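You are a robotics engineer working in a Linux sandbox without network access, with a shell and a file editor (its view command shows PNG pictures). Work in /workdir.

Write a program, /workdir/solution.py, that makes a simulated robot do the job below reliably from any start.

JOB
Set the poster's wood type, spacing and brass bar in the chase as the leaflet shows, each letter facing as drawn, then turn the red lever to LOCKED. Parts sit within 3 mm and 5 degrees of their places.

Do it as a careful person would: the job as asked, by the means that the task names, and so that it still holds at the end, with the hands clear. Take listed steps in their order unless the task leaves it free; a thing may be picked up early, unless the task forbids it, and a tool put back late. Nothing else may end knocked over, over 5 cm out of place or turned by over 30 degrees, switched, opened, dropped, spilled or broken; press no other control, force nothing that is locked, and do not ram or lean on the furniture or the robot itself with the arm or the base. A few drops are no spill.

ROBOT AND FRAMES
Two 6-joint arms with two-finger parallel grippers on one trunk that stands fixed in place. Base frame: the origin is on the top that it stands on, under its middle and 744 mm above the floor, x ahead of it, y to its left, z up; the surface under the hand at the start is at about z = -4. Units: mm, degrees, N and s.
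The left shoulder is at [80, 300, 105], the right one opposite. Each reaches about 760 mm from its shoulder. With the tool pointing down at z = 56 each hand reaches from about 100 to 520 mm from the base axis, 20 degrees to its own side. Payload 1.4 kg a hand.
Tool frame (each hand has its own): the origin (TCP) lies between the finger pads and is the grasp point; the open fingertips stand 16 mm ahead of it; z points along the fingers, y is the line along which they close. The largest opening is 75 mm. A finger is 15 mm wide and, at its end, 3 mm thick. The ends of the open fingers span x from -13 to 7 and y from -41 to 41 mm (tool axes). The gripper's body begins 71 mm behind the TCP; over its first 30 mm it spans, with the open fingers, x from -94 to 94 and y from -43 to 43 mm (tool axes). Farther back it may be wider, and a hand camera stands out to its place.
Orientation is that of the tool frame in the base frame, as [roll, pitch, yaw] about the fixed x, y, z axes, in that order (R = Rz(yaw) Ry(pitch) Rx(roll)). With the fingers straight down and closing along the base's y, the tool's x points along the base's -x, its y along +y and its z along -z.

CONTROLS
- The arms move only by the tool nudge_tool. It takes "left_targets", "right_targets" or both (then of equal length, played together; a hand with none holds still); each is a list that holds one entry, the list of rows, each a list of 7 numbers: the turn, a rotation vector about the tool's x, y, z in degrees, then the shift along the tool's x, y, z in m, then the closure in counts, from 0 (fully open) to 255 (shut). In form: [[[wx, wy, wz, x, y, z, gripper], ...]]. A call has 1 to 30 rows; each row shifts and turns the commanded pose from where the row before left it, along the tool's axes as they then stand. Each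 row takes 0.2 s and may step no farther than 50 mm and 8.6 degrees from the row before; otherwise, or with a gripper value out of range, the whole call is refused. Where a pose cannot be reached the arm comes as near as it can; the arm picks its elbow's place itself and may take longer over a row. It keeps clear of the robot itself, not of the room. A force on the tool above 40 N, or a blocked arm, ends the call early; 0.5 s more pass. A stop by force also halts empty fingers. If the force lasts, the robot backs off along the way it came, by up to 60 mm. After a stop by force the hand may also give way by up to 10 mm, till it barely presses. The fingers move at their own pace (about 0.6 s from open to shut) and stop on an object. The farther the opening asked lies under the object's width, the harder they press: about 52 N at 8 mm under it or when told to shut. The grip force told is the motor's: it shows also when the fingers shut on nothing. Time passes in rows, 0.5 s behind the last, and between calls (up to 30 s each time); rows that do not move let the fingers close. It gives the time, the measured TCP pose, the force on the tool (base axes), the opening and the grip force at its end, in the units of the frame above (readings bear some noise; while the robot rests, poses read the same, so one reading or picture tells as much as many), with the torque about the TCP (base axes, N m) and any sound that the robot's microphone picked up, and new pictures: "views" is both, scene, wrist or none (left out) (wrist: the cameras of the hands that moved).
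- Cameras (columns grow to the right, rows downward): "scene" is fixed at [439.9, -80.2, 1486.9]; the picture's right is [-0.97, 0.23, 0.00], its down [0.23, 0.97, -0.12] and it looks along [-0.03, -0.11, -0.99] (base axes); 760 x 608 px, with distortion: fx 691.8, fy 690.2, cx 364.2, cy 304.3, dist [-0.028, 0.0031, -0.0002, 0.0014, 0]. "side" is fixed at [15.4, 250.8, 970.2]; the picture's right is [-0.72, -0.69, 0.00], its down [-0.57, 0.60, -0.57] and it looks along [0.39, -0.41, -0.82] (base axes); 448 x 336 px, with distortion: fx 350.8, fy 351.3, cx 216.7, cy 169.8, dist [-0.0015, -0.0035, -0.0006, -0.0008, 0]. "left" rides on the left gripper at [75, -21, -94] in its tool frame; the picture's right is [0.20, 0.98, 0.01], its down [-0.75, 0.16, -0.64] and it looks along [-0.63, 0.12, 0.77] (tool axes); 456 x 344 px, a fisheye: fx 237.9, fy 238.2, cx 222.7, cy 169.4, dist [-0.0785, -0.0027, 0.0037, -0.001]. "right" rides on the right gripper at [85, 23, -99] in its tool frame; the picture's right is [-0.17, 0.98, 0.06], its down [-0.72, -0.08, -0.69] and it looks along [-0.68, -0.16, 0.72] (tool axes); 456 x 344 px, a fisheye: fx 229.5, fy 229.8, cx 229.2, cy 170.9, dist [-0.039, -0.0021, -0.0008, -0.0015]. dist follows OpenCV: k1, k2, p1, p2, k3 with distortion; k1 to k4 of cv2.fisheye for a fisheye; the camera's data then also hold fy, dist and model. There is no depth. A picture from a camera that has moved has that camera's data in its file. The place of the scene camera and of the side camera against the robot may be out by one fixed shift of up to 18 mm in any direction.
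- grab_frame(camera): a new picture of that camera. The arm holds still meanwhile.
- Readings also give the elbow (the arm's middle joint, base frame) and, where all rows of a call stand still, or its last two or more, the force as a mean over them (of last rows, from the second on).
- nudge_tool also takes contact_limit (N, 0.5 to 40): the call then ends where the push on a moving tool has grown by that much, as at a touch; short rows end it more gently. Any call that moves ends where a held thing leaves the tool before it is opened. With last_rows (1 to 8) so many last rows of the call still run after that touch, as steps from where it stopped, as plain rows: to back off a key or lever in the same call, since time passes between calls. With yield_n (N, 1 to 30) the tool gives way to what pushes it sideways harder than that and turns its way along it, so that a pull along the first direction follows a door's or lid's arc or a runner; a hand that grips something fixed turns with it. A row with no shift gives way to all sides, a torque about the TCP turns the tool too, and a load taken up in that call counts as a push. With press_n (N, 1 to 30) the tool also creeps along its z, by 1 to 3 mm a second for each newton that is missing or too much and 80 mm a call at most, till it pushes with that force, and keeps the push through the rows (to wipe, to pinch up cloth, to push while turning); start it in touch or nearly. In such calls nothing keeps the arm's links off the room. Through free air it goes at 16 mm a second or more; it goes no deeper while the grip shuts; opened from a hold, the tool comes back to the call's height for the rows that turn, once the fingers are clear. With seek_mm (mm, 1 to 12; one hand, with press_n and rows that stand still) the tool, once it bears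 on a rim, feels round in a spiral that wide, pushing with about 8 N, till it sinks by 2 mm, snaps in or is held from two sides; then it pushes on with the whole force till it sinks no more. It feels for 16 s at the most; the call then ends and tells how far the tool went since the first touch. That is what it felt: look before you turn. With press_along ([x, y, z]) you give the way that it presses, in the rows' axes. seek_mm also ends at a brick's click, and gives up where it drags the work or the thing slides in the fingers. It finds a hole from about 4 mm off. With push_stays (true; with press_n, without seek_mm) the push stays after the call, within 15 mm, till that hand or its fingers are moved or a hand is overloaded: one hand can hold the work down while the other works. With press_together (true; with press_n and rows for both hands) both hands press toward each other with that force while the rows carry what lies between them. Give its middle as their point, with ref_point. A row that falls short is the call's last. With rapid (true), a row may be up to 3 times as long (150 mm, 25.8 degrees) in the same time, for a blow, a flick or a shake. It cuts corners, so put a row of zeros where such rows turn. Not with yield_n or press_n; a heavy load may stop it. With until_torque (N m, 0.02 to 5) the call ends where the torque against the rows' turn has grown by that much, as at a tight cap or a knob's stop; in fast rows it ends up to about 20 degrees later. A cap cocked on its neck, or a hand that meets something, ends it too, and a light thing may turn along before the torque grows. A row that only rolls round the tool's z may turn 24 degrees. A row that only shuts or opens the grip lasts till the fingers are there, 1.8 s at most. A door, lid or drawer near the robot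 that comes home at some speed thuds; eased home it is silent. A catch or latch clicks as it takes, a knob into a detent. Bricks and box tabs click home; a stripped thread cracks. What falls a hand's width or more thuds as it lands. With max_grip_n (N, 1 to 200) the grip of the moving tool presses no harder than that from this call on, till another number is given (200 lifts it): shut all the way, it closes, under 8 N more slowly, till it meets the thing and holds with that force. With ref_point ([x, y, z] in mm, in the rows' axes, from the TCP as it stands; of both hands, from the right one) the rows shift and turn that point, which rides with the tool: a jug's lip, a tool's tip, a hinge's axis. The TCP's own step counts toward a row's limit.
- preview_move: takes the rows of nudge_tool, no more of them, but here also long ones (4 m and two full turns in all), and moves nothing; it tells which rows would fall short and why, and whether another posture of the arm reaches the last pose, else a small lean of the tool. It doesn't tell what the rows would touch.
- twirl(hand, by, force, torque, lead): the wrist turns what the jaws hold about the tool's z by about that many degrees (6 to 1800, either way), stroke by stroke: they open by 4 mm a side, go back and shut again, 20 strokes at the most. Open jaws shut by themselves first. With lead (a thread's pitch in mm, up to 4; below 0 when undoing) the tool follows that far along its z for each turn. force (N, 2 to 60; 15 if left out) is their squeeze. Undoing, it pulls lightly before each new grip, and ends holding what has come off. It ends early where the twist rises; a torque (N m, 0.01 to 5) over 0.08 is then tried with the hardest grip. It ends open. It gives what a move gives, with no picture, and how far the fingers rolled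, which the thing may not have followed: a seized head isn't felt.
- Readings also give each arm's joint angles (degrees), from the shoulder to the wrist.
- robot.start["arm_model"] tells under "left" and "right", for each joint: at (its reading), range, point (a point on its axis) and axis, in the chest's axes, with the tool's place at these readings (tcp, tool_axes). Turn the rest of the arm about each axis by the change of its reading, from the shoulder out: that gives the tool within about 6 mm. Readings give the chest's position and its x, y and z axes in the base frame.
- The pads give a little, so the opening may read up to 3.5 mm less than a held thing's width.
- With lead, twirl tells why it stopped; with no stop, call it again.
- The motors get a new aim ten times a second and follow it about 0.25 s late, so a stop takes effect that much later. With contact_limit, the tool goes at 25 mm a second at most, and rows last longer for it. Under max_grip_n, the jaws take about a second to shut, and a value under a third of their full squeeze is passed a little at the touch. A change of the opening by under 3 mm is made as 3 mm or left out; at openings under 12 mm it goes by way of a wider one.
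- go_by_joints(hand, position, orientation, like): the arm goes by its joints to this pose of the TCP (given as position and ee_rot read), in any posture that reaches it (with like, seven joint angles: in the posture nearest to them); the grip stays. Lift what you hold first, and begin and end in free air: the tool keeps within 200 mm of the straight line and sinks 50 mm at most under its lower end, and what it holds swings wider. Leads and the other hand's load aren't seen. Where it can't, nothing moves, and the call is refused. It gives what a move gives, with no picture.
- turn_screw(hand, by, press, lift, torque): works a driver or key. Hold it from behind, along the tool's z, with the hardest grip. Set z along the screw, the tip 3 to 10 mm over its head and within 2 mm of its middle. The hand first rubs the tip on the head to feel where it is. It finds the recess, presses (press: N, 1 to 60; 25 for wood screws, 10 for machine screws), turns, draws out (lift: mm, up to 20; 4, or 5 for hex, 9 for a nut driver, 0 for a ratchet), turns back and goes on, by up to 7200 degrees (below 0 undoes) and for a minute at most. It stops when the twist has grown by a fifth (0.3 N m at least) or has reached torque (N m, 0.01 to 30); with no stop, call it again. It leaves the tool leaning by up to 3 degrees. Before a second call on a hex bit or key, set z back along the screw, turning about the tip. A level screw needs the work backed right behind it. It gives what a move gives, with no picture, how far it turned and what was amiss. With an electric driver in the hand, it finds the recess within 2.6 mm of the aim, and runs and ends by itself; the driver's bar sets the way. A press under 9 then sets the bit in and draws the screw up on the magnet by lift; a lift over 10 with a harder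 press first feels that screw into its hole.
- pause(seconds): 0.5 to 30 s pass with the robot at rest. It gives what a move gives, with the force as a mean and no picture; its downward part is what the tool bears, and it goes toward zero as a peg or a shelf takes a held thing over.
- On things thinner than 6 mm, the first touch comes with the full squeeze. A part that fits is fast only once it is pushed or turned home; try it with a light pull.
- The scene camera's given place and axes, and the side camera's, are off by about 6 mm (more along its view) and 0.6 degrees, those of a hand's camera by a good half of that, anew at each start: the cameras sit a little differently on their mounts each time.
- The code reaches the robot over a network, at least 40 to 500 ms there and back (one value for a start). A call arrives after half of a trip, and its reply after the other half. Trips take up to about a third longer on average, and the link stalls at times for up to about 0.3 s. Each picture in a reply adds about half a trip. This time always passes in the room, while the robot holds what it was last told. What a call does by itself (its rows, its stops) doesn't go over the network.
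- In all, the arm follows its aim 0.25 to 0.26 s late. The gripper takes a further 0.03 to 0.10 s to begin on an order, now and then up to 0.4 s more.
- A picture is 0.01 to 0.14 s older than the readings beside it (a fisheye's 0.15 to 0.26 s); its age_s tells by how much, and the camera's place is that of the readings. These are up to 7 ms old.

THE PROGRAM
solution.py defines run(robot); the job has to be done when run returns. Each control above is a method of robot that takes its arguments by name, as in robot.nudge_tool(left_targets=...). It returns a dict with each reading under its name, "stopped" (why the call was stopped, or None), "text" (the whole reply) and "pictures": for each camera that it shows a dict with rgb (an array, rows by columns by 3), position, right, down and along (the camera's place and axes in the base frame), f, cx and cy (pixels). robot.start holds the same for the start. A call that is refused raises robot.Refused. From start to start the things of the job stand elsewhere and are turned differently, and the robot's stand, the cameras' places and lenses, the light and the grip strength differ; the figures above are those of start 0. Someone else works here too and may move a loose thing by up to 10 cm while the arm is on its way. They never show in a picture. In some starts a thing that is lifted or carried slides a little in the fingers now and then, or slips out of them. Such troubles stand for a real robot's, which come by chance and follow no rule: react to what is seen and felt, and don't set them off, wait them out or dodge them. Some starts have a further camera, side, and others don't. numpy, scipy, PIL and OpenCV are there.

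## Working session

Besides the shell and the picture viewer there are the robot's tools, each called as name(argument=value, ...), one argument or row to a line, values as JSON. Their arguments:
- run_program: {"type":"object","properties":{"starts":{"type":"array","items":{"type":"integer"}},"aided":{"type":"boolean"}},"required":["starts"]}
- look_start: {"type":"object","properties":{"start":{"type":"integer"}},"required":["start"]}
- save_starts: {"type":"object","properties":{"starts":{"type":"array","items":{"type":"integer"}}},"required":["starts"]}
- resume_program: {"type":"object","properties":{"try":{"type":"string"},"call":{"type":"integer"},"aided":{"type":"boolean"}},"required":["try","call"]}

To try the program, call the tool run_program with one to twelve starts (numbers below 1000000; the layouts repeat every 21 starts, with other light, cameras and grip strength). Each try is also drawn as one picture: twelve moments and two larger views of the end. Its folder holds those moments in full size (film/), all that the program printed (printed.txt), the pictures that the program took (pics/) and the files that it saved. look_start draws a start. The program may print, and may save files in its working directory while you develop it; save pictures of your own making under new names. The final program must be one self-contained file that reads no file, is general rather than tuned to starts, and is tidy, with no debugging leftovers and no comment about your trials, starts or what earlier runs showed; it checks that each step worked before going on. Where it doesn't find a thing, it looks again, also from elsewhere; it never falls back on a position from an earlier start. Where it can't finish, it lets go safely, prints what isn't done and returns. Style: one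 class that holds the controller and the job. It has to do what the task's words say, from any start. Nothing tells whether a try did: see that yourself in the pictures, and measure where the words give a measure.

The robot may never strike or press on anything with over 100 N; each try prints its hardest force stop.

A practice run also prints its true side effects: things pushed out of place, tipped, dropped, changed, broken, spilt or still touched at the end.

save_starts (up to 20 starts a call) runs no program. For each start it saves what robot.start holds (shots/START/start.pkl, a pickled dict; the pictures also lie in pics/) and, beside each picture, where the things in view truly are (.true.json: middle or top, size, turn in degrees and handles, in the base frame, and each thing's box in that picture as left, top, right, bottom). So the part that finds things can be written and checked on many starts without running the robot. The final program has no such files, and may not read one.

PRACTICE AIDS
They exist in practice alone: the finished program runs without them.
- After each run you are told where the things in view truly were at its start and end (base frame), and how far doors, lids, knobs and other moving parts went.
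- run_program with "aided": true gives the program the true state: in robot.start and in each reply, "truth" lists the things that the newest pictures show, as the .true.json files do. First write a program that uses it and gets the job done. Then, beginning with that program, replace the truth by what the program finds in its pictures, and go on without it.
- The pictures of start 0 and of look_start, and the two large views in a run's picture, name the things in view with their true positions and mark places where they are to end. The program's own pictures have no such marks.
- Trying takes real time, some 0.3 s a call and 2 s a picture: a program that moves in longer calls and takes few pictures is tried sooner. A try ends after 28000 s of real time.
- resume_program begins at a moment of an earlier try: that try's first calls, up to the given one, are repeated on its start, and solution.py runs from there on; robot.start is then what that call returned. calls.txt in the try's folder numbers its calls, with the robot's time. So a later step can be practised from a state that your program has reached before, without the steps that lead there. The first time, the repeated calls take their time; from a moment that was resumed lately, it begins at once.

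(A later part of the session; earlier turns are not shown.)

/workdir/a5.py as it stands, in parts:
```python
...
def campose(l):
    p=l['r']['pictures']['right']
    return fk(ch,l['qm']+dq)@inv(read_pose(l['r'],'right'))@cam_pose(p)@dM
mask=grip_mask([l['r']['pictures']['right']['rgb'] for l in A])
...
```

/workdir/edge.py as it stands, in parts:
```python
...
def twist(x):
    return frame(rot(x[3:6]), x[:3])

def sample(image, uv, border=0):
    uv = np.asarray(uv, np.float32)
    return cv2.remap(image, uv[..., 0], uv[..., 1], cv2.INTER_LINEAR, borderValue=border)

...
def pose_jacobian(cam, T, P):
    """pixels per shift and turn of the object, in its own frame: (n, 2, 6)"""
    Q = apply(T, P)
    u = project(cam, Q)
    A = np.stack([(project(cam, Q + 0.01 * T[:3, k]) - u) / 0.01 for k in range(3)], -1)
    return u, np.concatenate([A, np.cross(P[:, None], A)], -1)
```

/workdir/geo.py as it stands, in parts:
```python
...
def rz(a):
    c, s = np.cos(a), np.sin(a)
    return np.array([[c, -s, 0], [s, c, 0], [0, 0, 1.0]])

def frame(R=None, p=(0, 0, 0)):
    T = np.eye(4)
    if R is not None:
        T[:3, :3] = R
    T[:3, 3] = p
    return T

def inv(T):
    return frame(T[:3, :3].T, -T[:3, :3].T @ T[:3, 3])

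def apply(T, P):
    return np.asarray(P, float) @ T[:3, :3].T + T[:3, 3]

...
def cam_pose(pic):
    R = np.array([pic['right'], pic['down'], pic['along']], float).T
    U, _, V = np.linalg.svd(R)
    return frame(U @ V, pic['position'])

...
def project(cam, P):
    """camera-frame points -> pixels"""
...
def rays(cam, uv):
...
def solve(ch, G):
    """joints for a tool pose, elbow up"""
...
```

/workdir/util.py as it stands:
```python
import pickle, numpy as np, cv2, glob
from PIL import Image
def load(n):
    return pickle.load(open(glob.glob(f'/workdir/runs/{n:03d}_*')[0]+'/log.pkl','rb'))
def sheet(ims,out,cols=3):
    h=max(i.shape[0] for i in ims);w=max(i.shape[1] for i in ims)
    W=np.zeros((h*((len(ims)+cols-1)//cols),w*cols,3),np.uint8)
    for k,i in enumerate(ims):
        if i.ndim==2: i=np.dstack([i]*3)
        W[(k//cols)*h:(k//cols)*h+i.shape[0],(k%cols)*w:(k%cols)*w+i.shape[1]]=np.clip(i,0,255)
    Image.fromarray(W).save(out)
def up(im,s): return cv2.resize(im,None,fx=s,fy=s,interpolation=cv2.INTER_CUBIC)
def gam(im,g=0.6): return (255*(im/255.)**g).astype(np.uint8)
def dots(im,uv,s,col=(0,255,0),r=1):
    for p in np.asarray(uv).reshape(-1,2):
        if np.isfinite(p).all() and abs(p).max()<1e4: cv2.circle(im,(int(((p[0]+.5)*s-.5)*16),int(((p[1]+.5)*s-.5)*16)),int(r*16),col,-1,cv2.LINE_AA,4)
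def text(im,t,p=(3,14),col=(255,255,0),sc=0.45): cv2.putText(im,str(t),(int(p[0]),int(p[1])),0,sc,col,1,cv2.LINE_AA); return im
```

run_program(
  starts=[42,1,23,3,46,5,6,28,50,9,10],
  aided=true,
)

```text
start 42: the program ran to its end; ended at 12 s after 5 calls; force stops 0; side effects: none; picture: runs/006_start42/film.png
truly, at the start (base frame, mm): poster letter p middle [569.0, -585.0, 8.0], turned -178.0 degrees; poster letter r middle [349.0, 126.0, 8.0], turned -49.0 degrees; poster letter i middle [199.0, -48.0, 8.0], turned 46.0 degrees; poster letter n middle [587.0, -511.0, 8.0], turned -57.0 degrees; poster letter t middle [326.0, -387.0, 8.0], turned 172.0 degrees; narrow spacing block middle [466.0, 90.0, 4.0], turned 88.0 degrees; reglet strip middle [376.0, -614.0, 4.0], turned -130.0 degrees; poster letter f middle [301.0, 171.0, 8.0], turned 124.0 degrees; poster letter a middle [303.0, -45.0, 8.0], turned -178.0 degrees; poster letter i middle [141.0, -281.0, 8.0], turned -63.0 degrees; poster letter r middle [128.0, -483.0, 8.0], turned 111.0 degrees; wide spacing block middle [126.0, -18.0, 4.0], turned 0.0 degrees; reglet strip middle [380.0, -496.0, 4.0], turned 178.0 degrees; poster letter m middle [264.0, -391.0, 8.0], turned -76.0 degrees; poster letter a middle [220.0, -712.0, 8.0], turned 159.0 degrees; poster letter y middle [222.0, 56.0, 8.0], turned -136.0 degrees
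truly, at the end (base frame, mm): poster letter p middle [569.0, -585.0, 8.0], turned -178.0 degrees; poster letter r middle [349.0, 126.0, 8.0], turned -49.0 degrees; poster letter i middle [199.0, -48.0, 8.0], turned 46.0 degrees; poster letter n middle [587.0, -511.0, 8.0], turned -57.0 degrees; poster letter t middle [326.0, -387.0, 8.0], turned 172.0 degrees; narrow spacing block middle [466.0, 90.0, 4.0], turned 88.0 degrees; reglet strip middle [376.0, -614.0, 4.0], turned -130.0 degrees; poster letter f middle [301.0, 171.0, 8.0], turned 124.0 degrees; poster letter a middle [303.0, -45.0, 8.0], turned -178.0 degrees; poster letter i middle [141.0, -281.0, 8.0], turned -63.0 degrees; poster letter r middle [128.0, -483.0, 8.0], turned 111.0 degrees; wide spacing block middle [126.0, -18.0, 4.0], turned 0.0 degrees; reglet strip middle [380.0, -496.0, 4.0], turned 178.0 degrees; poster letter m middle [264.0, -391.0, 8.0], turned -76.0 degrees; poster letter a middle [220.0, -712.0, 8.0], turned 159.0 degrees; poster letter y middle [222.0, 56.0, 8.0], turned -136.0 degrees

start 1: the program ran to its end; ended at 13 s after 5 calls; force stops 0; side effects: none; picture: runs/006_start1/film.png
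truly, at the start (base frame, mm): poster letter p middle [390.0, -94.0, 2.0], turned -100.0 degrees; poster letter r middle [336.0, 200.0, 2.0], turned -78.0 degrees; poster letter i middle [455.0, -106.0, 2.0], turned -17.0 degrees; poster letter n middle [426.0, -559.0, 2.0], turned -166.0 degrees; poster letter t middle [226.0, 179.0, 2.0], turned 156.0 degrees; narrow spacing block middle [37.0, -127.0, -2.0], turned 74.0 degrees; reglet strip middle [337.0, 129.0, -2.0], turned 18.0 degrees; poster letter f middle [294.0, -486.0, 2.0], turned -144.0 degrees; poster letter a middle [192.0, 63.0, 2.0], turned 22.0 degrees; poster letter i middle [122.0, -379.0, 2.0], turned -128.0 degrees; poster letter r middle [323.0, -416.0, 2.0], turned -86.0 degrees; wide spacing block middle [221.0, -669.0, -2.0], turned 135.0 degrees; reglet strip middle [246.0, -589.0, -2.0], turned -4.0 degrees; poster letter m middle [412.0, -441.0, 2.0], turned -65.0 degrees; poster letter a middle [420.0, -379.0, 2.0], turned -87.0 degrees; poster letter y middle [332.0, -43.0, 2.0], turned -29.0 degrees
truly, at the end (base frame, mm): poster letter p middle [390.0, -94.0, 2.0], turned -100.0 degrees; poster letter r middle [336.0, 200.0, 2.0], turned -78.0 degrees; poster letter i middle [455.0, -106.0, 2.0], turned -17.0 degrees; poster letter n middle [426.0, -559.0, 2.0], turned -166.0 degrees; poster letter t middle [226.0, 179.0, 2.0], turned 156.0 degrees; narrow spacing block middle [37.0, -127.0, -2.0], turned 74.0 degrees; reglet strip middle [337.0, 129.0, -2.0], turned 18.0 degrees; poster letter f middle [294.0, -486.0, 2.0], turned -144.0 degrees; poster letter a middle [192.0, 63.0, 2.0], turned 22.0 degrees; poster letter i middle [122.0, -379.0, 2.0], turned -128.0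 degrees; poster letter r middle [323.0, -416.0, 2.0], turned -86.0 degrees; wide spacing block middle [221.0, -669.0, -2.0], turned 135.0 degrees; reglet strip middle [246.0, -589.0, -2.0], turned -4.0 degrees; poster letter m middle [412.0, -441.0, 2.0], turned -65.0 degrees; poster letter a middle [420.0, -379.0, 2.0], turned -87.0 degrees; poster letter y middle [332.0, -43.0, 2.0], turned -29.0 degrees

start 23: the program ran to its end; ended at 12 s after 5 calls; force stops 0; side effects: none; picture: runs/006_start23/film.png
truly, at the start (base frame, mm): poster letter p middle [366.0, -21.0, 3.0], turned -17.0 degrees; poster letter r middle [254.0, -19.0, 3.0], turned 5.0 degrees; poster letter i middle [149.0, 443.0, 3.0], turned 165.0 degrees; poster letter n middle [82.0, -42.0, 3.0], turned 162.0 degrees; poster letter t middle [440.0, 325.0, 3.0], turned -166.0 degrees; narrow spacing block middle [425.0, 64.0, -1.0], turned -137.0 degrees; reglet strip middle [447.0, 439.0, -1.0], turned -90.0 degrees; poster letter f middle [127.0, 192.0, 3.0], turned -110.0 degrees; poster letter a middle [305.0, -265.0, 3.0], turned 49.0 degrees; poster letter i middle [320.0, 327.0, 3.0], turned 178.0 degrees; poster letter r middle [499.0, 410.0, 3.0], turned -179.0 degrees; wide spacing block middle [341.0, 54.0, -1.0], turned 166.0 degrees; reglet strip middle [218.0, -139.0, -1.0], turned -151.0 degrees; poster letter m middle [336.0, 430.0, 3.0], turned 10.0 degrees; poster letter a middle [249.0, 47.0, 3.0], turned -125.0 degrees; poster letter y middle [305.0, 544.0, 3.0], turned 133.0 degrees
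truly, at the end (base frame, mm): poster letter p middle [366.0, -21.0, 3.0], turned -17.0 degrees; poster letter r middle [254.0, -19.0, 3.0], turned 5.0 degrees; poster letter i middle [149.0, 443.0, 3.0], turned 165.0 degrees; poster letter n middle [82.0, -42.0, 3.0], turned 162.0 degrees; poster letter t middle [440.0, 325.0, 3.0], turned -166.0 degrees; narrow spacing block middle [425.0, 64.0, -1.0], turned -137.0 degrees; reglet strip middle [447.0, 439.0, -1.0], turned -90.0 degrees; poster letter f middle [127.0, 192.0, 3.0], turned -110.0 degrees; poster letter a middle [305.0, -265.0, 3.0], turned 49.0 degrees; poster letter i middle [320.0, 327.0, 3.0], turned 178.0 degrees; poster letter r middle [499.0, 410.0, 3.0], turned -179.0 degrees; wide spacing block middle [341.0, 54.0, -1.0], turned 166.0 degrees; reglet strip middle [218.0, -139.0, -1.0], turned -151.0 degrees; poster letter m middle [336.0, 430.0, 3.0], turned 10.0 degrees; poster letter a middle [249.0, 47.0, 3.0], turned -125.0 degrees; poster letter y middle [305.0, 544.0, 3.0], turned 133.0 degrees

start 3: the program ran to its end; ended at 12 s after 5 calls; force stops 0; side effects: none; picture: runs/006_start3/film.png
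truly, at the start (base frame, mm): poster letter p middle [327.0, 50.0, 10.0], turned -123.0 degrees; poster letter r middle [245.0, -391.0, 10.0], turned -173.0 degrees; poster letter i middle [347.0, -24.0, 10.0], turned 101.0 degrees; poster letter n middle [394.0, -682.0, 10.0], turned 35.0 degrees; poster letter t middle [314.0, 172.0, 10.0], turned -19.0 degrees; narrow spacing block middle [86.0, -495.0, 5.0], turned -48.0 degrees; reglet strip middle [227.0, -16.0, 5.0], turned 102.0 degrees; poster letter f middle [160.0, -150.0, 10.0], turned -73.0 degrees; poster letter a middle [384.0, -592.0, 10.0], turned -46.0 degrees; poster letter i middle [203.0, -554.0, 10.0], turned -33.0 degrees; poster letter r middle [343.0, -496.0, 10.0], turned -100.0 degrees; wide spacing block middle [431.0, 43.0, 5.0], turned 160.0 degrees; reglet strip middle [447.0, -494.0, 5.0], turned 90.0 degrees; poster letter m middle [378.0, -389.0, 10.0], turned -119.0 degrees; poster letter a middle [410.0, 137.0, 10.0], turned -151.0 degrees; poster letter y middle [103.0, 57.0, 10.0], turned 163.0 degrees
truly, at the end (base frame, mm): poster letter p middle [327.0, 50.0, 10.0], turned -123.0 degrees; poster letter r middle [245.0, -391.0, 10.0], turned -173.0 degrees; poster letter i middle [347.0, -24.0, 10.0], turned 101.0 degrees; poster letter n middle [394.0, -682.0, 10.0], turned 35.0 degrees; poster letter t middle [314.0, 172.0, 10.0], turned -19.0 degrees; narrow spacing block middle [86.0, -495.0, 5.0], turned -48.0 degrees; reglet strip middle [227.0, -16.0, 5.0], turned 102.0 degrees; poster letter f middle [160.0, -150.0, 10.0], turned -73.0 degrees; poster letter a middle [384.0, -592.0, 10.0], turned -46.0 degrees; poster letter i middle [203.0, -554.0, 10.0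], turned -33.0 degrees; poster letter r middle [343.0, -496.0, 10.0], turned -100.0 degrees; wide spacing block middle [431.0, 43.0, 5.0], turned 160.0 degrees; reglet strip middle [447.0, -494.0, 5.0], turned 90.0 degrees; poster letter m middle [378.0, -389.0, 10.0], turned -119.0 degrees; poster letter a middle [410.0, 137.0, 10.0], turned -151.0 degrees; poster letter y middle [103.0, 57.0, 10.0], turned 163.0 degrees

start 46: the program ran to its end; ended at 11 s after 5 calls; force stops 0; side effects: none; picture: runs/006_start46/film.png
truly, at the start (base frame, mm): poster letter p middle [184.0, -107.0, 2.0], turned 44.0 degrees; poster letter r middle [120.0, -447.0, 2.0], turned 87.0 degrees; poster letter i middle [151.0, 105.0, 2.0], turned -137.0 degrees; poster letter n middle [301.0, -719.0, 2.0], turned -141.0 degrees; poster letter t middle [372.0, 59.0, 2.0], turned -180.0 degrees; narrow spacing block middle [164.0, -518.0, -2.0], turned -164.0 degrees; reglet strip middle [450.0, -62.0, -2.0], turned -98.0 degrees; poster letter f middle [117.0, -217.0, 2.0], turned -23.0 degrees; poster letter a middle [240.0, -461.0, 2.0], turned 80.0 degrees; poster letter i middle [367.0, 169.0, 2.0], turned -130.0 degrees; poster letter r middle [275.0, -110.0, 2.0], turned 44.0 degrees; wide spacing block middle [132.0, -598.0, -2.0], turned 34.0 degrees; reglet strip middle [353.0, -492.0, -2.0], turned 3.0 degrees; poster letter m middle [348.0, -436.0, 2.0], turned 16.0 degrees; poster letter a middle [127.0, -364.0, 2.0], turned 22.0 degrees; poster letter y middle [260.0, -396.0, 2.0], turned -80.0 degrees
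truly, at the end (base frame, mm): poster letter p middle [184.0, -107.0, 2.0], turned 44.0 degrees; poster letter r middle [120.0, -447.0, 2.0], turned 87.0 degrees; poster letter i middle [151.0, 105.0, 2.0], turned -137.0 degrees; poster letter n middle [301.0, -719.0, 2.0], turned -141.0 degrees; poster letter t middle [372.0, 59.0, 2.0], turned -180.0 degrees; narrow spacing block middle [164.0, -518.0, -2.0], turned -164.0 degrees; reglet strip middle [450.0, -62.0, -2.0], turned -98.0 degrees; poster letter f middle [117.0, -217.0, 2.0], turned -23.0 degrees; poster letter a middle [240.0, -461.0, 2.0], turned 80.0 degrees; poster letter i middle [367.0, 169.0, 2.0], turned -130.0 degrees; poster letter r middle [275.0, -110.0, 2.0], turned 44.0 degrees; wide spacing block middle [132.0, -598.0, -2.0], turned 34.0 degrees; reglet strip middle [353.0, -492.0, -2.0], turned 3.0 degrees; poster letter m middle [348.0, -436.0, 2.0], turned 16.0 degrees; poster letter a middle [127.0, -364.0, 2.0], turned 22.0 degrees; poster letter y middle [260.0, -396.0, 2.0], turned -80.0 degrees

start 5: the program ran to its end; ended at 14 s after 5 calls; force stops 0; side effects: none; picture: runs/006_start5/film.png
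truly, at the start (base frame, mm): poster letter p middle [96.0, -7.0, 11.0], turned 169.0 degrees; poster letter r middle [491.0, -328.0, 11.0], turned 8.0 degrees; poster letter i middle [396.0, -188.0, 11.0], turned -10.0 degrees; poster letter n middle [326.0, -281.0, 11.0], turned 63.0 degrees; poster letter t middle [267.0, -251.0, 11.0], turned 164.0 degrees; narrow spacing block middle [333.0, -196.0, 7.0], turned -168.0 degrees; reglet strip middle [267.0, -496.0, 7.0], turned -61.0 degrees; poster letter f middle [370.0, 145.0, 11.0], turned 136.0 degrees; poster letter a middle [397.0, -325.0, 11.0], turned -65.0 degrees; poster letter i middle [184.0, 66.0, 11.0], turned 150.0 degrees; poster letter r middle [220.0, 246.0, 11.0], turned 46.0 degrees; wide spacing block middle [210.0, 168.0, 7.0], turned 178.0 degrees; reglet strip middle [340.0, -479.0, 7.0], turned 96.0 degrees; poster letter m middle [314.0, -339.0, 11.0], turned 47.0 degrees; poster letter a middle [191.0, 332.0, 11.0], turned -161.0 degrees; poster letter y middle [37.0, 132.0, 11.0], turned -148.0 degrees
truly, at the end (base frame, mm): poster letter p middle [96.0, -7.0, 11.0], turned 169.0 degrees; poster letter r middle [491.0, -328.0, 11.0], turned 8.0 degrees; poster letter i middle [396.0, -188.0, 11.0], turned -10.0 degrees; poster letter n middle [326.0, -281.0, 11.0], turned 63.0 degrees; poster letter t middle [267.0, -251.0, 11.0], turned 164.0 degrees; narrow spacing block middle [333.0, -196.0, 7.0], turned -168.0 degrees; reglet strip middle [267.0, -496.0, 7.0], turned -61.0 degrees; poster letter f middle [370.0, 145.0, 11.0], turned 136.0 degrees; poster letter a middle [397.0, -325.0, 11.0], turned -65.0 degrees; poster letter i middle [184.0, 66.0, 11.0], turned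 150.0 degrees; poster letter r middle [220.0, 246.0, 11.0], turned 46.0 degrees; wide spacing block middle [210.0, 168.0, 7.0], turned 178.0 degrees; reglet strip middle [340.0, -479.0, 7.0], turned 96.0 degrees; poster letter m middle [314.0, -339.0, 11.0], turned 47.0 degrees; poster letter a middle [191.0, 332.0, 11.0], turned -161.0 degrees; poster letter y middle [37.0, 132.0, 11.0], turned -148.0 degrees

start 6: the program ran to its end; ended at 12 s after 5 calls; force stops 0; side effects: none; picture: runs/006_start6/film.png
truly, at the start (base frame, mm): poster letter p middle [100.0, 172.0, 10.0], turned 147.0 degrees; poster letter r middle [273.0, 59.0, 10.0], turned 38.0 degrees; poster letter i middle [210.0, -317.0, 10.0], turned -29.0 degrees; poster letter n middle [258.0, -555.0, 10.0], turned 43.0 degrees; poster letter t middle [103.0, 98.0, 10.0], turned 53.0 degrees; narrow spacing block middle [123.0, -123.0, 5.0], turned -176.0 degrees; reglet strip middle [423.0, 98.0, 5.0], turned -87.0 degrees; poster letter f middle [359.0, -310.0, 10.0], turned -79.0 degrees; poster letter a middle [402.0, 233.0, 10.0], turned 170.0 degrees; poster letter i middle [94.0, -67.0, 10.0], turned -56.0 degrees; poster letter r middle [296.0, -386.0, 10.0], turned 150.0 degrees; wide spacing block middle [203.0, 245.0, 5.0], turned -108.0 degrees; reglet strip middle [144.0, -571.0, 5.0], turned -86.0 degrees; poster letter m middle [155.0, -297.0, 10.0], turned -3.0 degrees; poster letter a middle [318.0, -522.0, 10.0], turned 148.0 degrees; poster letter y middle [345.0, 4.0, 10.0], turned 88.0 degrees
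truly, at the end (base frame, mm): poster letter p middle [100.0, 172.0, 10.0], turned 147.0 degrees; poster letter r middle [273.0, 59.0, 10.0], turned 38.0 degrees; poster letter i middle [210.0, -317.0, 10.0], turned -29.0 degrees; poster letter n middle [258.0, -555.0, 10.0], turned 43.0 degrees; poster letter t middle [103.0, 98.0, 10.0], turned 53.0 degrees; narrow spacing block middle [123.0, -123.0, 5.0], turned -176.0 degrees; reglet strip middle [423.0, 98.0, 5.0], turned -87.0 degrees; poster letter f middle [359.0, -310.0, 10.0], turned -79.0 degrees; poster letter a middle [402.0, 233.0, 10.0], turned 170.0 degrees; poster letter i middle [94.0, -67.0, 10.0], turned -56.0 degrees; poster letter r middle [296.0, -386.0, 10.0], turned 150.0 degrees; wide spacing block middle [203.0, 245.0, 5.0], turned -108.0 degrees; reglet strip middle [144.0, -571.0, 5.0], turned -86.0 degrees; poster letter m middle [155.0, -297.0, 10.0], turned -3.0 degrees; poster letter a middle [318.0, -522.0, 10.0], turned 148.0 degrees; poster letter y middle [345.0, 4.0, 10.0], turned 88.0 degrees

start 28: the program ran to its end; ended at 12 s after 5 calls; force stops 0; side effects: none; picture: runs/006_start28/film.png
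truly, at the start (base frame, mm): poster letter p middle [141.0, -169.0, 12.0], turned 53.0 degrees; poster letter r middle [184.0, -22.0, 12.0], turned 50.0 degrees; poster letter i middle [615.0, -470.0, 12.0], turned -123.0 degrees; poster letter n middle [425.0, 39.0, 12.0], turned 159.0 degrees; poster letter t middle [132.0, -631.0, 12.0], turned 69.0 degrees; narrow spacing block middle [394.0, -507.0, 7.0], turned 98.0 degrees; reglet strip middle [121.0, 144.0, 7.0], turned 89.0 degrees; poster letter f middle [356.0, 26.0, 12.0], turned -111.0 degrees; poster letter a middle [203.0, -461.0, 12.0], turned 95.0 degrees; poster letter i middle [244.0, -92.0, 12.0], turned 55.0 degrees; poster letter r middle [274.0, -614.0, 12.0], turned 65.0 degrees; wide spacing block middle [207.0, -390.0, 7.0], turned -35.0 degrees; reglet strip middle [290.0, -439.0, 7.0], turned 114.0 degrees; poster letter m middle [504.0, -538.0, 12.0], turned 33.0 degrees; poster letter a middle [365.0, 131.0, 12.0], turned -10.0 degrees; poster letter y middle [386.0, -43.0, 12.0], turned -147.0 degrees
truly, at the end (base frame, mm): poster letter p middle [141.0, -169.0, 12.0], turned 53.0 degrees; poster letter r middle [184.0, -22.0, 12.0], turned 50.0 degrees; poster letter i middle [615.0, -470.0, 12.0], turned -123.0 degrees; poster letter n middle [425.0, 39.0, 12.0], turned 159.0 degrees; poster letter t middle [132.0, -631.0, 12.0], turned 69.0 degrees; narrow spacing block middle [394.0, -507.0, 7.0], turned 98.0 degrees; reglet strip middle [121.0, 144.0, 7.0], turned 89.0 degrees; poster letter f middle [356.0, 26.0, 12.0], turned -111.0 degrees; poster letter a middle [203.0, -461.0, 12.0], turned 95.0 degrees; poster letter i middle [244.0, -92.0, 12.0], turned 55.0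 degrees; poster letter r middle [274.0, -614.0, 12.0], turned 65.0 degrees; wide spacing block middle [207.0, -390.0, 7.0], turned -35.0 degrees; reglet strip middle [290.0, -439.0, 7.0], turned 114.0 degrees; poster letter m middle [504.0, -538.0, 12.0], turned 33.0 degrees; poster letter a middle [365.0, 131.0, 12.0], turned -10.0 degrees; poster letter y middle [386.0, -43.0, 12.0], turned -147.0 degrees

start 50: the program ran to its end; ended at 12 s after 5 calls; force stops 0; side effects: none; picture: runs/006_start50/film.png
truly, at the start (base frame, mm): poster letter p middle [307.0, 252.0, 6.0], turned 27.0 degrees; poster letter r middle [214.0, -129.0, 6.0], turned -139.0 degrees; poster letter i middle [459.0, -114.0, 6.0], turned -78.0 degrees; poster letter n middle [87.0, 31.0, 6.0], turned 16.0 degrees; poster letter t middle [145.0, 232.0, 6.0], turned 120.0 degrees; narrow spacing block middle [172.0, -17.0, 2.0], turned 50.0 degrees; reglet strip middle [396.0, 321.0, 2.0], turned 154.0 degrees; poster letter f middle [484.0, 120.0, 6.0], turned -5.0 degrees; poster letter a middle [127.0, -181.0, 6.0], turned 157.0 degrees; poster letter i middle [167.0, 134.0, 6.0], turned 35.0 degrees; poster letter r middle [259.0, 382.0, 6.0], turned 34.0 degrees; wide spacing block middle [387.0, 454.0, 2.0], turned 117.0 degrees; reglet strip middle [222.0, -373.0, 2.0], turned -175.0 degrees; poster letter m middle [212.0, -215.0, 6.0], turned 154.0 degrees; poster letter a middle [379.0, -68.0, 6.0], turned -35.0 degrees; poster letter y middle [278.0, -114.0, 6.0], turned -17.0 degrees
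truly, at the end (base frame, mm): poster letter p middle [307.0, 252.0, 6.0], turned 27.0 degrees; poster letter r middle [214.0, -129.0, 6.0], turned -139.0 degrees; poster letter i middle [459.0, -114.0, 6.0], turned -78.0 degrees; poster letter n middle [87.0, 31.0, 6.0], turned 16.0 degrees; poster letter t middle [145.0, 232.0, 6.0], turned 120.0 degrees; narrow spacing block middle [172.0, -17.0, 2.0], turned 50.0 degrees; reglet strip middle [396.0, 321.0, 2.0], turned 154.0 degrees; poster letter f middle [484.0, 120.0, 6.0], turned -5.0 degrees; poster letter a middle [127.0, -181.0, 6.0], turned 157.0 degrees; poster letter i middle [167.0, 134.0, 6.0], turned 35.0 degrees; poster letter r middle [259.0, 382.0, 6.0], turned 34.0 degrees; wide spacing block middle [387.0, 454.0, 2.0], turned 117.0 degrees; reglet strip middle [222.0, -373.0, 2.0], turned -175.0 degrees; poster letter m middle [212.0, -215.0, 6.0], turned 154.0 degrees; poster letter a middle [379.0, -68.0, 6.0], turned -35.0 degrees; poster letter y middle [278.0, -114.0, 6.0], turned -17.0 degrees

start 9: the program ran to its end; ended at 12 s after 5 calls; force stops 0; side effects: none; picture: runs/006_start9/film.png
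truly, at the start (base frame, mm): poster letter p middle [413.0, -517.0, 6.0], turned 54.0 degrees; poster letter r middle [365.0, -64.0, 6.0], turned 36.0 degrees; poster letter i middle [210.0, 51.0, 6.0], turned -179.0 degrees; poster letter n middle [260.0, -447.0, 6.0], turned 122.0 degrees; poster letter t middle [415.0, -602.0, 6.0], turned 113.0 degrees; narrow spacing block middle [471.0, -353.0, 2.0], turned 0.0 degrees; reglet strip middle [345.0, 60.0, 2.0], turned -37.0 degrees; poster letter f middle [353.0, -376.0, 6.0], turned -1.0 degrees; poster letter a middle [332.0, 173.0, 6.0], turned -4.0 degrees; poster letter i middle [158.0, -271.0, 6.0], turned -71.0 degrees; poster letter r middle [247.0, -50.0, 6.0], turned 105.0 degrees; wide spacing block middle [339.0, -493.0, 2.0], turned -81.0 degrees; reglet strip middle [309.0, -683.0, 2.0], turned -84.0 degrees; poster letter m middle [179.0, -607.0, 6.0], turned -42.0 degrees; poster letter a middle [115.0, 22.0, 6.0], turned 99.0 degrees; poster letter y middle [85.0, -555.0, 6.0], turned 136.0 degrees
truly, at the end (base frame, mm): poster letter p middle [413.0, -517.0, 6.0], turned 54.0 degrees; poster letter r middle [365.0, -64.0, 6.0], turned 36.0 degrees; poster letter i middle [210.0, 51.0, 6.0], turned -179.0 degrees; poster letter n middle [260.0, -447.0, 6.0], turned 122.0 degrees; poster letter t middle [415.0, -602.0, 6.0], turned 113.0 degrees; narrow spacing block middle [471.0, -353.0, 2.0], turned 0.0 degrees; reglet strip middle [345.0, 60.0, 2.0], turned -37.0 degrees; poster letter f middle [353.0, -376.0, 6.0], turned -1.0 degrees; poster letter a middle [332.0, 173.0, 6.0], turned -4.0 degrees; poster letter i middle [158.0, -271.0, 6.0], turned -71.0 degrees; poster letter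 r middle [247.0, -50.0, 6.0], turned 105.0 degrees; wide spacing block middle [339.0, -493.0, 2.0], turned -81.0 degrees; reglet strip middle [309.0, -683.0, 2.0], turned -84.0 degrees; poster letter m middle [179.0, -607.0, 6.0], turned -42.0 degrees; poster letter a middle [115.0, 22.0, 6.0], turned 99.0 degrees; poster letter y middle [85.0, -555.0, 6.0], turned 136.0 degrees

start 10: the program ran to its end; ended at 13 s after 5 calls; force stops 0; side effects: none; picture: runs/006_start10/film.png
truly, at the start (base frame, mm): poster letter p middle [325.0, -252.0, 5.0], turned -179.0 degrees; poster letter r middle [392.0, 475.0, 5.0], turned -51.0 degrees; poster letter i middle [391.0, -55.0, 5.0], turned 111.0 degrees; poster letter n middle [143.0, 276.0, 5.0], turned -123.0 degrees; poster letter t middle [270.0, 500.0, 5.0], turned -144.0 degrees; narrow spacing block middle [320.0, -40.0, 1.0], turned -180.0 degrees; reglet strip middle [197.0, -91.0, 1.0], turned 114.0 degrees; poster letter f middle [461.0, 586.0, 5.0], turned -49.0 degrees; poster letter a middle [373.0, -121.0, 5.0], turned -163.0 degrees; poster letter i middle [494.0, 324.0, 5.0], turned -3.0 degrees; poster letter r middle [296.0, 378.0, 5.0], turned -140.0 degrees; wide spacing block middle [432.0, 62.0, 1.0], turned 141.0 degrees; reglet strip middle [85.0, 100.0, 1.0], turned 1.0 degrees; poster letter m middle [138.0, -130.0, 5.0], turned 138.0 degrees; poster letter a middle [366.0, 397.0, 5.0], turned 106.0 degrees; poster letter y middle [79.0, -76.0, 5.0], turned -27.0 degrees
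truly, at the end (base frame, mm): poster letter p middle [325.0, -252.0, 5.0], turned -179.0 degrees; poster letter r middle [392.0, 475.0, 5.0], turned -51.0 degrees; poster letter i middle [391.0, -55.0, 5.0], turned 111.0 degrees; poster letter n middle [143.0, 276.0, 5.0], turned -123.0 degrees; poster letter t middle [270.0, 500.0, 5.0], turned -144.0 degrees; narrow spacing block middle [320.0, -40.0, 1.0], turned -180.0 degrees; reglet strip middle [197.0, -91.0, 1.0], turned 114.0 degrees; poster letter f middle [461.0, 586.0, 5.0], turned -49.0 degrees; poster letter a middle [373.0, -121.0, 5.0], turned -163.0 degrees; poster letter i middle [494.0, 324.0, 5.0], turned -3.0 degrees; poster letter r middle [296.0, 378.0, 5.0], turned -140.0 degrees; wide spacing block middle [432.0, 62.0, 1.0], turned 141.0 degrees; reglet strip middle [85.0, 100.0, 1.0], turned 1.0 degrees; poster letter m middle [138.0, -130.0, 5.0], turned 138.0 degrees; poster letter a middle [366.0, 397.0, 5.0], turned 106.0 degrees; poster letter y middle [79.0, -76.0, 5.0], turned -27.0 degrees
```

```bash
cd /workdir; ls runs; cat > a10.py <<'EOF'
from util import *; from geo import *
def topview(pic,T,z,x0,x1,y0,y1,res):
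    X,Y=np.meshgrid(np.arange(x1,x0,-res),np.arange(y1,y0,-res),indexing='ij')
    uv=project(pic,apply(inv(T),np.stack([X,Y,np.full_like(X,z,dtype=float)],-1))).astype(np.float32)
    return cv2.remap(pic['rgb'],uv[...,0],uv[...,1],cv2.INTER_CUBIC)
ims=[]
for f in sorted(glob.glob('runs/*'))[3:]:
    L=pickle.load(open(f+'/log.pkl','rb')); pic=L[4]['r']['pictures']['scene']
    ims.append(text(topview(pic,cam_pose(pic),15,-150,850,-850,850,2.6),f))
sheet(ims,'v/a.png',3)
EOF
python3 a10.py
```

```text
002_start0
004_start0
005_start0
006_start1
006_start10
006_start23
006_start28
006_start3
006_start42
006_start46
006_start5
006_start50
006_start6
006_start9
```

View /workdir/v/a.png

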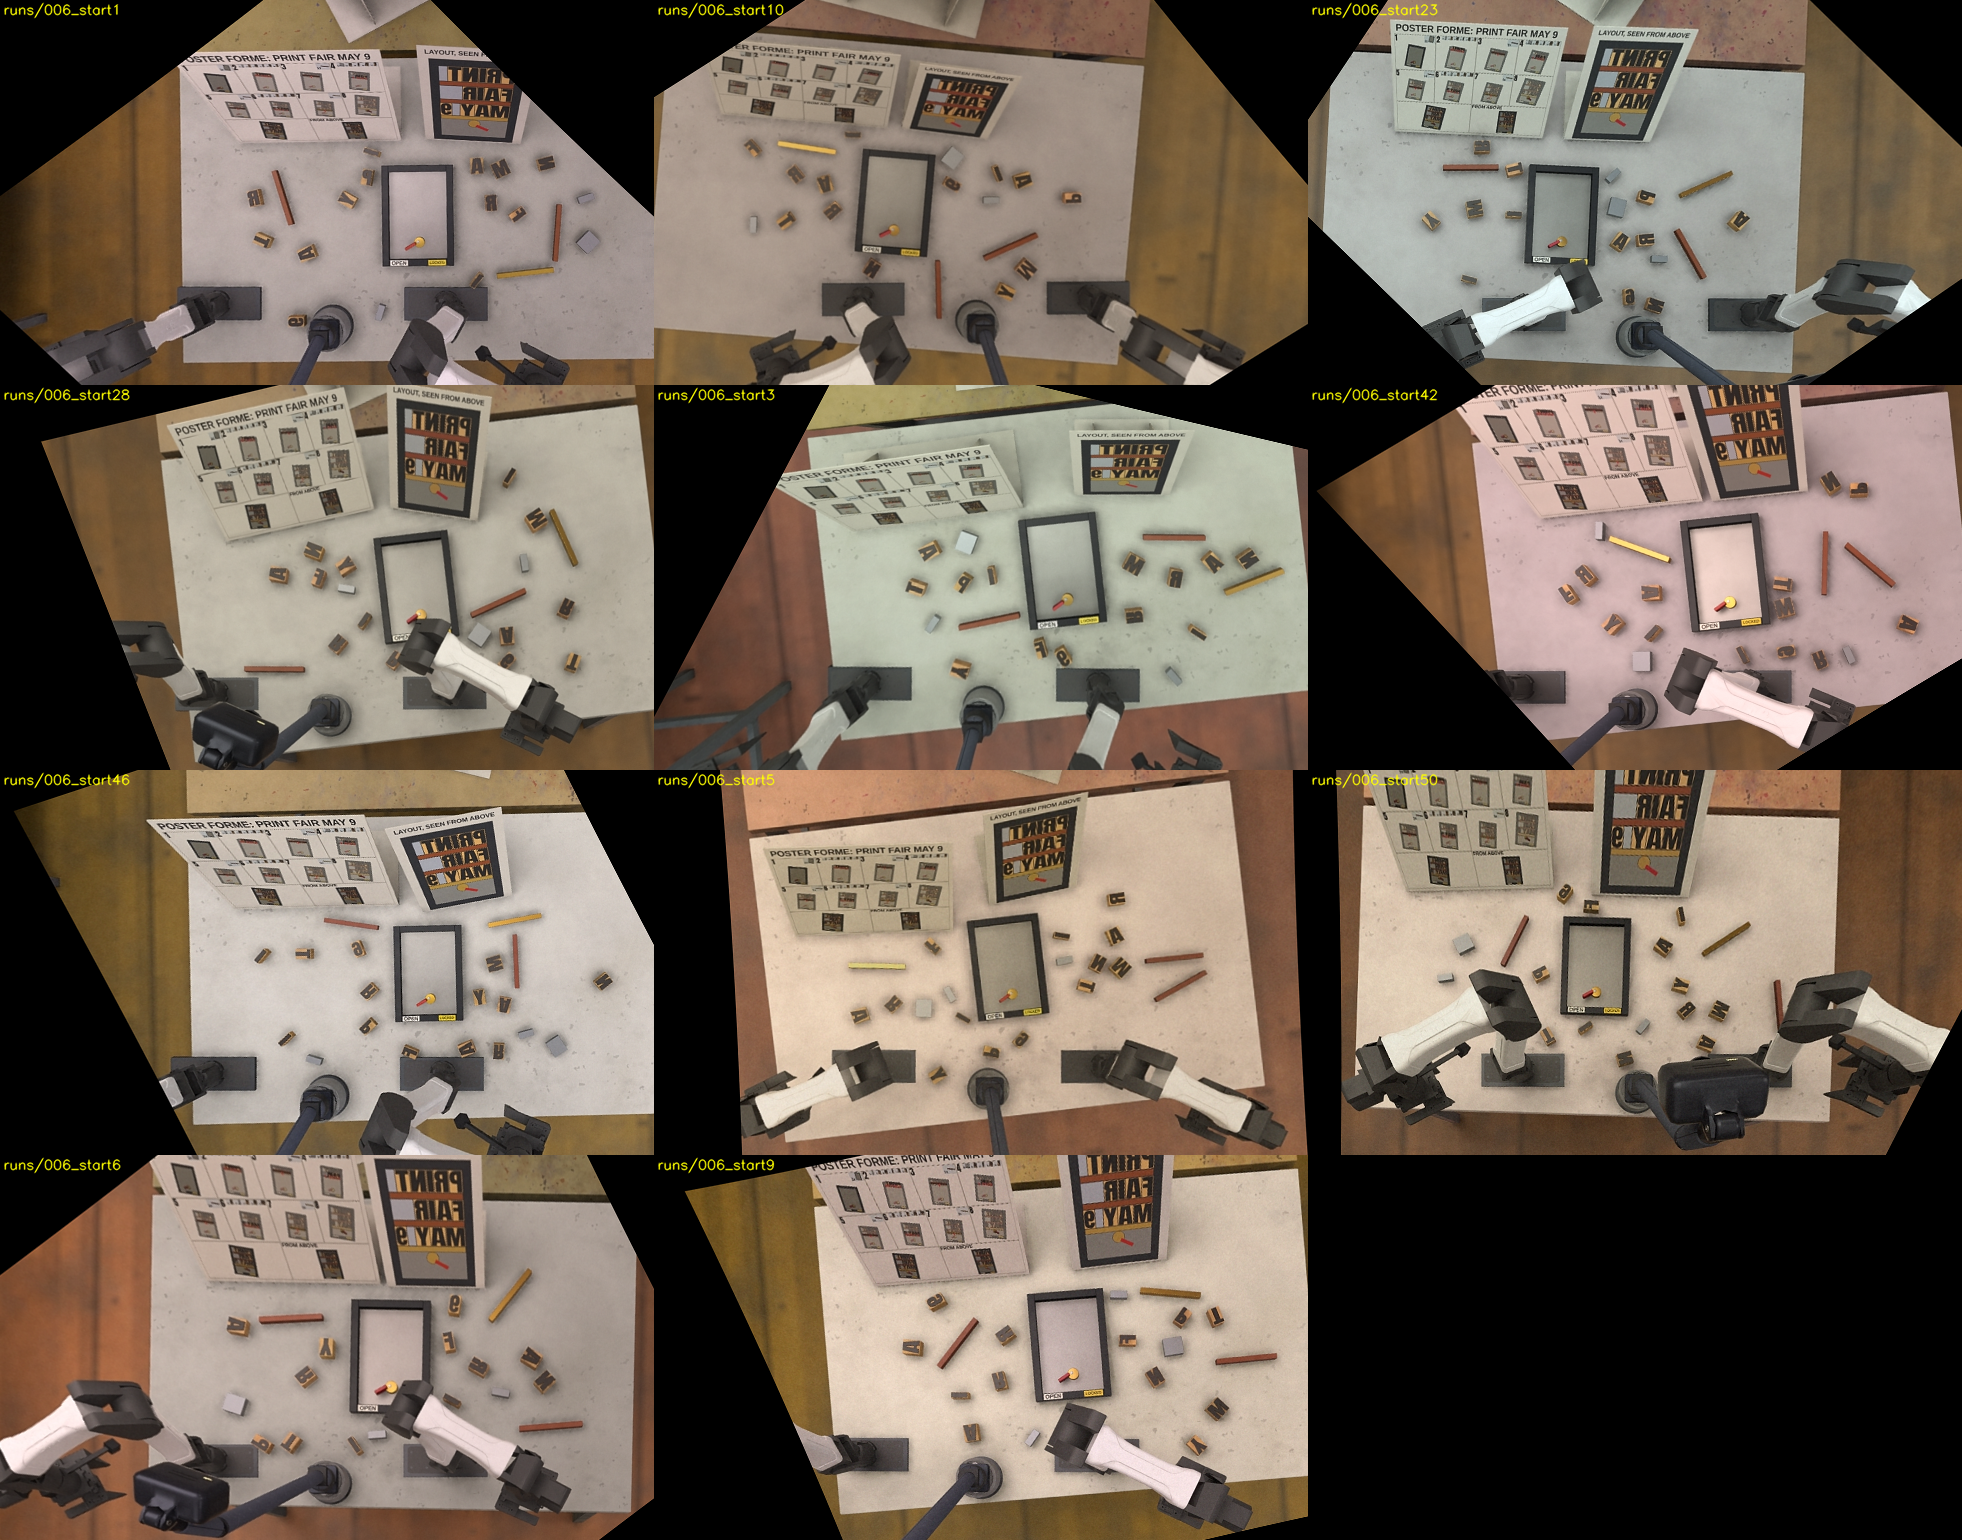

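```bash
cd /workdir; cat > parts.py <<'EOF'
from edge import *
# width, depth, height of the body, in units
SIZE = {'P': (25.5, 40, 19.5), 'R': (28.3, 40, 19.5), 'I': (14.1, 40, 19.5), 'N': (31.1, 40, 19.5),
        'T': (27.0, 40, 19.5), 'F': (22.7, 40, 19.5), 'A': (32.6, 40, 19.5), 'M': (39.7, 40, 19.5),
        'Y': (29.7, 40, 19.5), '9': (24.1, 40, 19.5), 'narrow': (16.6, 40, 14.1), 'wide': (44.9, 40, 14.1),
        'reglet': (142.8, 12, 14.1), 'bar': (142.8, 11, 14.1)}
RELIEF = 2.5
H=19.2
GLYPH = {
 'I': [[(-6.1,-H),(-6.1,H),(6.1,H),(6.1,-H)]],
 'T': [[(-12.4,H),(12.4,H),(12.4,11.6),(5.6,11.6),(5.6,-H),(-5.6,-H),(-5.6,11.6),(-12.4,11.6)]],
 'F': [[(10.4,-H),(-.6,-H),(-.6,-2.3),(-9.3,-2.3),(-9.3,5.3),(-.6,5.3),(-.6,11.6),(-10.4,11.6),(-10.4,H),(10.4,H)]],
 'R': [[(13.4,H),(13.4,-H),(2.3,-H),(2.3,-2.8),(-2.3,-3.2),(-2.3,-H),(-13.2,-H),(-13,-4),(-9,.5),(-13,5),(-13,13),(-10,17.5),(-4,H)],[(-2.3,4.5),(2.3,4.5),(2.3,11.7),(-2.3,11.7)]],
 'P': [[(12,H),(12,-H),(1,-H),(1,-3.5),(-6,-3),(-11.5,2),(-12,12),(-9,17.5),(-3,H)],[(-2.5,4),(1,4),(1,11.7),(-2.5,11.7)]],
 'N': [[(-14.7,-H),(-14.7,H),(-4.7,H),(-4.7,1),(4.5,H),(14.7,H),(14.7,-H),(4.7,-H),(4.7,-1),(-4.5,-H)]],
 'A': [[(-15.4,-H),(-9.3,H),(9.3,H),(15.4,-H),(4.2,-H),(3.2,-13),(-3.2,-13),(-4.2,-H)],[(-2.5,-5.7),(2.5,-5.7),(0,12)]],
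 'M': [[(-19,-H),(-19,H),(-4,H),(0,-1),(4,H),(19,H),(19,-H),(10,-H),(10,6),(4,-H),(-4,-H),(-10,6),(-10,-H)]],
 'Y': [[(-14,H),(-3,H),(0,8),(3,H),(14,H),(5.3,-6),(5.3,-H),(-5.3,-H),(-5.3,-6)]],
 '9': [[(-11,11),(-8,17),(0,H),(8,17),(11,11),(11,0),(8,-4.5),(-1.5,-4),(-1.5,-11),(1.5,-11),(2,-7.5),(11,-7.5),(10.5,-14),(6,-18.3),(-3,-H),(-8.5,-17),(-11,-11)],[(-1.7,2.5),(1.7,2.5),(1.7,11.5),(-1.7,11.5)]],
}
FINE = 4
CORNERS = np.array([[1, -1], [1, 1], [-1, 1], [-1, -1.0]])
NORMALS = np.array([[1, 0, 0], [0, 1, 0], [-1, 0, 0], [0, -1, 0.0]])

def lift(xy, z):
    xy = np.asarray(xy, float)
    return np.concatenate([xy, np.full(xy.shape[:-1] + (1,), z)], -1)

def dense(P, n):
    t = np.arange(n)[:, None] / n
    return (P[:, None] * (1 - t) + np.roll(P, -1, 0)[:, None] * t).reshape(-1, 3)

def box_corners(kind):
    w, d, h = SIZE[kind]
    c = CORNERS * [w / 2, d / 2]
    return np.vstack([lift(c, 0), lift(c, h + RELIEF * (kind in GLYPH))])

def faces(kind, eye):
    """(label, rings) from back to front; labels: 1, 2 sides, 3 top, 4 glyph side, 5 glyph face."""
    w, d, h = SIZE[kind]
    c, n = CORNERS * [w / 2, d / 2], 12 if w > 100 else 3
    out = []
    for k in range(4):
        if eye @ NORMALS[k] > (w, d)[k % 2] / 2:
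            a, b = c[k], c[(k + 1) % 4]
            out.append((1 + k % 2, [dense(np.array([[*a, 0], [*b, 0], [*b, h], [*a, h]]), n)]))
    out.append((3, [dense(lift(c, h), n)]))
    if kind in GLYPH:
        rings = [dense(lift(r, h), 2) for r in GLYPH[kind]]
        out += [(5 if t == 1 else 4, [r + [0, 0, RELIEF * t] for r in rings]) for t in (0, 0.5, 1)]
    return out

def render(to_pixels, polygons, shape, fine=FINE):
    """Share of each pixel that each of the five labels covers."""
    label = np.zeros((shape[0] * fine, shape[1] * fine), np.uint8)
    rings = [r for _, rs in polygons for r in rs]
    uv = np.round(((np.clip(to_pixels(np.vstack(rings)), -3000, 3000) + 0.5) * fine - 0.5) * 16).astype(np.int32)
    uv = iter(np.split(uv, np.cumsum([len(r) for r in rings])[:-1]))
    for value, rs in polygons:
        cv2.fillPoly(label, [next(uv) for _ in rs], value, shift=4)
    return np.stack([cv2.resize(cv2.compare(label, k, cv2.CMP_EQ), shape[::-1], interpolation=cv2.INTER_AREA)
                     for k in range(1, 6)], -1).astype(np.float32) / 255

def blur(image, sigma):
    return cv2.GaussianBlur(image, (0, 0), sigma) if sigma > 0 else image

def window(view, T, kind, pad):
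    uv = project(view, apply(T, dense(box_corners(kind), 4)))
    size = view['rgb'].shape[1::-1]
    lo = np.clip(uv.min(0) - pad, 0, size).astype(int)
    hi = np.clip(uv.max(0) + pad, 0, size).astype(int)
    return lo, hi

def compare(view, T, kind, soft, win=None):
    """Draws the part at T (camera from part) in its best colours: picture, drawing, weights."""
    lo, hi = win or window(view, T, kind, 8 + 4 * soft)
    if (hi - lo).min() < 8:
        return None
    crop = np.s_[lo[1]:hi[1], lo[0]:hi[0]]
    raw, free = view['image'][crop], 1 - view['hidden'][crop]
    sharp = render(lambda P: project(view, apply(T, P)) - lo, faces(kind, inv(T)[:3, 3]), raw.shape[:2])
    cover = blur(sharp, view['blur'])
    body = cover.sum(2)
    outside = (blur(body, 0.7) < 0.03) * free + 1e-6
    ground = blur(raw * outside[..., None], 2.5) / blur(outside, 2.5)[..., None]
    weight = free * (blur(body, 0.7 + soft) > 0.02)
    use = weight > 0
    if use.sum() < 30:
        return None
    A, y, w = cover[use], (raw - (1 - body)[..., None] * ground)[use], np.ones(use.sum(), np.float32)
    for _ in range(2):
        colours = np.linalg.solve(A.T @ (A * w[:, None]) + 0.01 * np.eye(5), A.T @ (y * w[:, None]))
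        w = 1 / (1 + ((A @ colours - y) ** 2).sum(1) / 0.15 ** 2)
    colours = np.clip(colours, 0, 2).astype(np.float32)
    drawn = cover @ colours + (1 - body)[..., None] * ground
    return dict(lo=lo, raw=raw, drawn=drawn, use=use, free=free, cover=cover, colours=colours, ground=ground)

def fit_part(view, T, kind, sigma, softs=(2.5, 2.5, 1.5, 1.5, 0.7, 0.7, 0.7, 0.7)):
    """Refines T (camera from part, in units); sigma is the trust in the guess, in the part's axes."""
    T0, x, prior = T, np.zeros(6), np.diag(1 / np.square(sigma))
    half = box_corners(kind)[5]
    for soft in softs:
        c = compare(view, T, kind, soft)
        if c is None:
            return None
        use = c['use']
        error = blur((c['drawn'] - c['raw']) * c['free'][..., None], soft)[use]
        gy, gx = np.gradient(blur(c['drawn'], soft), axis=(0, 1))
        v, u = np.nonzero(use)
        eye, d = inv(T)[:3, 3], rays(view, np.c_[u, v] + c['lo']) @ T[:3, :3] + 1e-9
        low = half * [-1, -1, 0]
        a, b = (low - eye) / d, (half - eye) / d
        t = np.minimum(np.minimum(a, b).max(1), np.maximum(a, b).min(1))
        flow = pose_jacobian(view, T, np.clip(eye + d * t[:, None], low, half))[1]
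        J = -(gx[use][:, :, None] * flow[:, None, 0] + gy[use][:, :, None] * flow[:, None, 1]).reshape(-1, 6)
        e2 = (error ** 2).sum(1)
        noise = np.median(e2) + 1e-5
        w = np.repeat(1 / (1 + e2 / (9 * noise)), 3) / (noise * (4 + 12 * soft ** 2))
        info = J.T @ (J * w[:, None])
        x -= np.linalg.solve(info + prior, J.T @ (w * error.ravel()) + prior @ x)
        T = T0 @ twist(x)
    c = compare(view, T, kind, 0.7)
    if c is None:
        return None
    c.update(T=T, info=info, kind=kind, x=x,
             misfit=np.sqrt((blur((c['drawn'] - c['raw']) * c['free'][..., None], 0.7)[c['use']] ** 2).mean()))
    return c
EOF
cat > a11.py <<'EOF'
from a5 import campose,mask,things,load,ch
from util import *; import parts; from parts import *
np.set_printoptions(suppress=True,linewidth=200,precision=2)
S=1.143
A=[l for n in (4,5) for l in load(n)[1:] if 'right' in l['r']['pictures'] and l['g']==0 and l['h']=='right']
def mk(l):
    v=dict(l['r']['pictures']['right']); im=v['rgb'].astype(np.float32); g=im.mean(2)
    white=im[(g>np.percentile(g[~mask],60))&(g<np.percentile(g[~mask],90))].mean(0)
    v.update(image=im/white,hidden=mask.astype(np.float32),blur=.8); 
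    b=frame(None,ch['point'][0]); v['C']=b@frame(rz(np.radians(1.45)))@inv(b)@campose(l); return v
V=[mk(l) for l in A]
T4=load(4)[0]['r']['truth']
def kind(n): return n[-1].upper() if len(n)<2 or 'letter' in n else n.split()[0]
things=[dict(k=kind(t['name']),c=t['centre'],yaw=t['yaw']) for t in T4]+[dict(k='9',c=[157,-392],yaw=-82),dict(k='bar',c=[417,-12],yaw=70),dict(k='narrow',c=[146,-558],yaw=112)]
out=[];ims=[]
for t in things:
    O=frame(rz(np.radians(t['yaw'])),[*t['c'][:2],2.5]); c=[]
    for v in V:
        T=inv(v['C'])@O; T[:3,3]/=S
        uv=project(v,apply(T,dense(box_corners(t['k']),4)))
        if sample(v['hidden'],uv[None],1).mean()>(.02 if t['k'] in GLYPH else .15): continue
        c.append((np.linalg.norm(T[:3,3]),v,T))
    c.sort(key=lambda a:a[0]); R=[]
    for d,v,T in c[:5]:
        if d>c[0][0]*1.35: break
        F=[fit_part(v,T@frame(None,[a,b,0]),t['k'],[8,8,4,.02,.02,.1]) for a,b in((0,0),(3,0),(-3,0),(0,3),(0,-3))]
        f=min(F,key=lambda f:f['misfit']); out.append((t['k'],v,f['T'])); R.append(f)
    if R:
        print(t['k'],[round(float(f['misfit']),3) for f in R],R[0]['x'][:3])
        f=R[0]; im=np.vstack([f['raw'],f['drawn']])*200; ims.append(cv2.resize(im,None,fx=min(200/im.shape[1],400/im.shape[0]),fy=min(200/im.shape[1],400/im.shape[0])))
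sheet(ims,'v/a.png',10); pickle.dump(out,open('pv.pkl','wb'))
EOF
time python3 a11.py
```

```text
P [0.058] [-3.5  -6.05  0.67]
R [0.146, 0.06] [-14.82  10.02 -42.28]
I [0.063, 0.083, 0.054, 0.098, 0.049] [  4.83  16.6  -30.24]
N [0.06, 0.046, 0.049] [-4.6   4.91 -1.16]
T [0.039, 0.036, 0.119, 0.029, 0.031] [ 5.62 -2.57 -2.36]
narrow [0.099, 0.041, 0.089] [ 10.1  -18.66 -15.4 ]
reglet [0.03] [-5.55 -0.74  0.79]
F [0.097, 0.082, 0.051] [  7.45  -6.46 -26.1 ]
A [0.138, 0.11, 0.099, 0.081, 0.117] [ -2.8  -10.24 -39.2 ]
I [0.054, 0.049, 0.054, 0.08, 0.072] [-0.83 -3.25  1.1 ]
R [0.054, 0.047] [-0.48  4.87 -1.7 ]
wide [0.073, 0.076, 0.064] [-5.35  0.65 -0.02]
reglet [0.021, 0.013, 0.029, 0.031, 0.036] [ 6.17 -3.31 -2.95]
M [0.043, 0.039, 0.04, 0.044, 0.049] [-5.13 -3.17 -7.05]
A [0.042, 0.042, 0.035, 0.039] [ 3.18 -0.11  1.71]
Y [0.158, 0.172, 0.153, 0.073, 0.147] [ -8.71 -17.17 -44.78]
9 [0.159, 0.104] [ -8.46  10.64 -37.5 ]
bar [0.027, 0.034] [ 3.42 -0.92 -3.5 ]
narrow [0.034, 0.054, 0.041] [  1.25  -2.49 -14.11]
real	0m15.063s
user	0m14.474s
sys	0m0.683s
```

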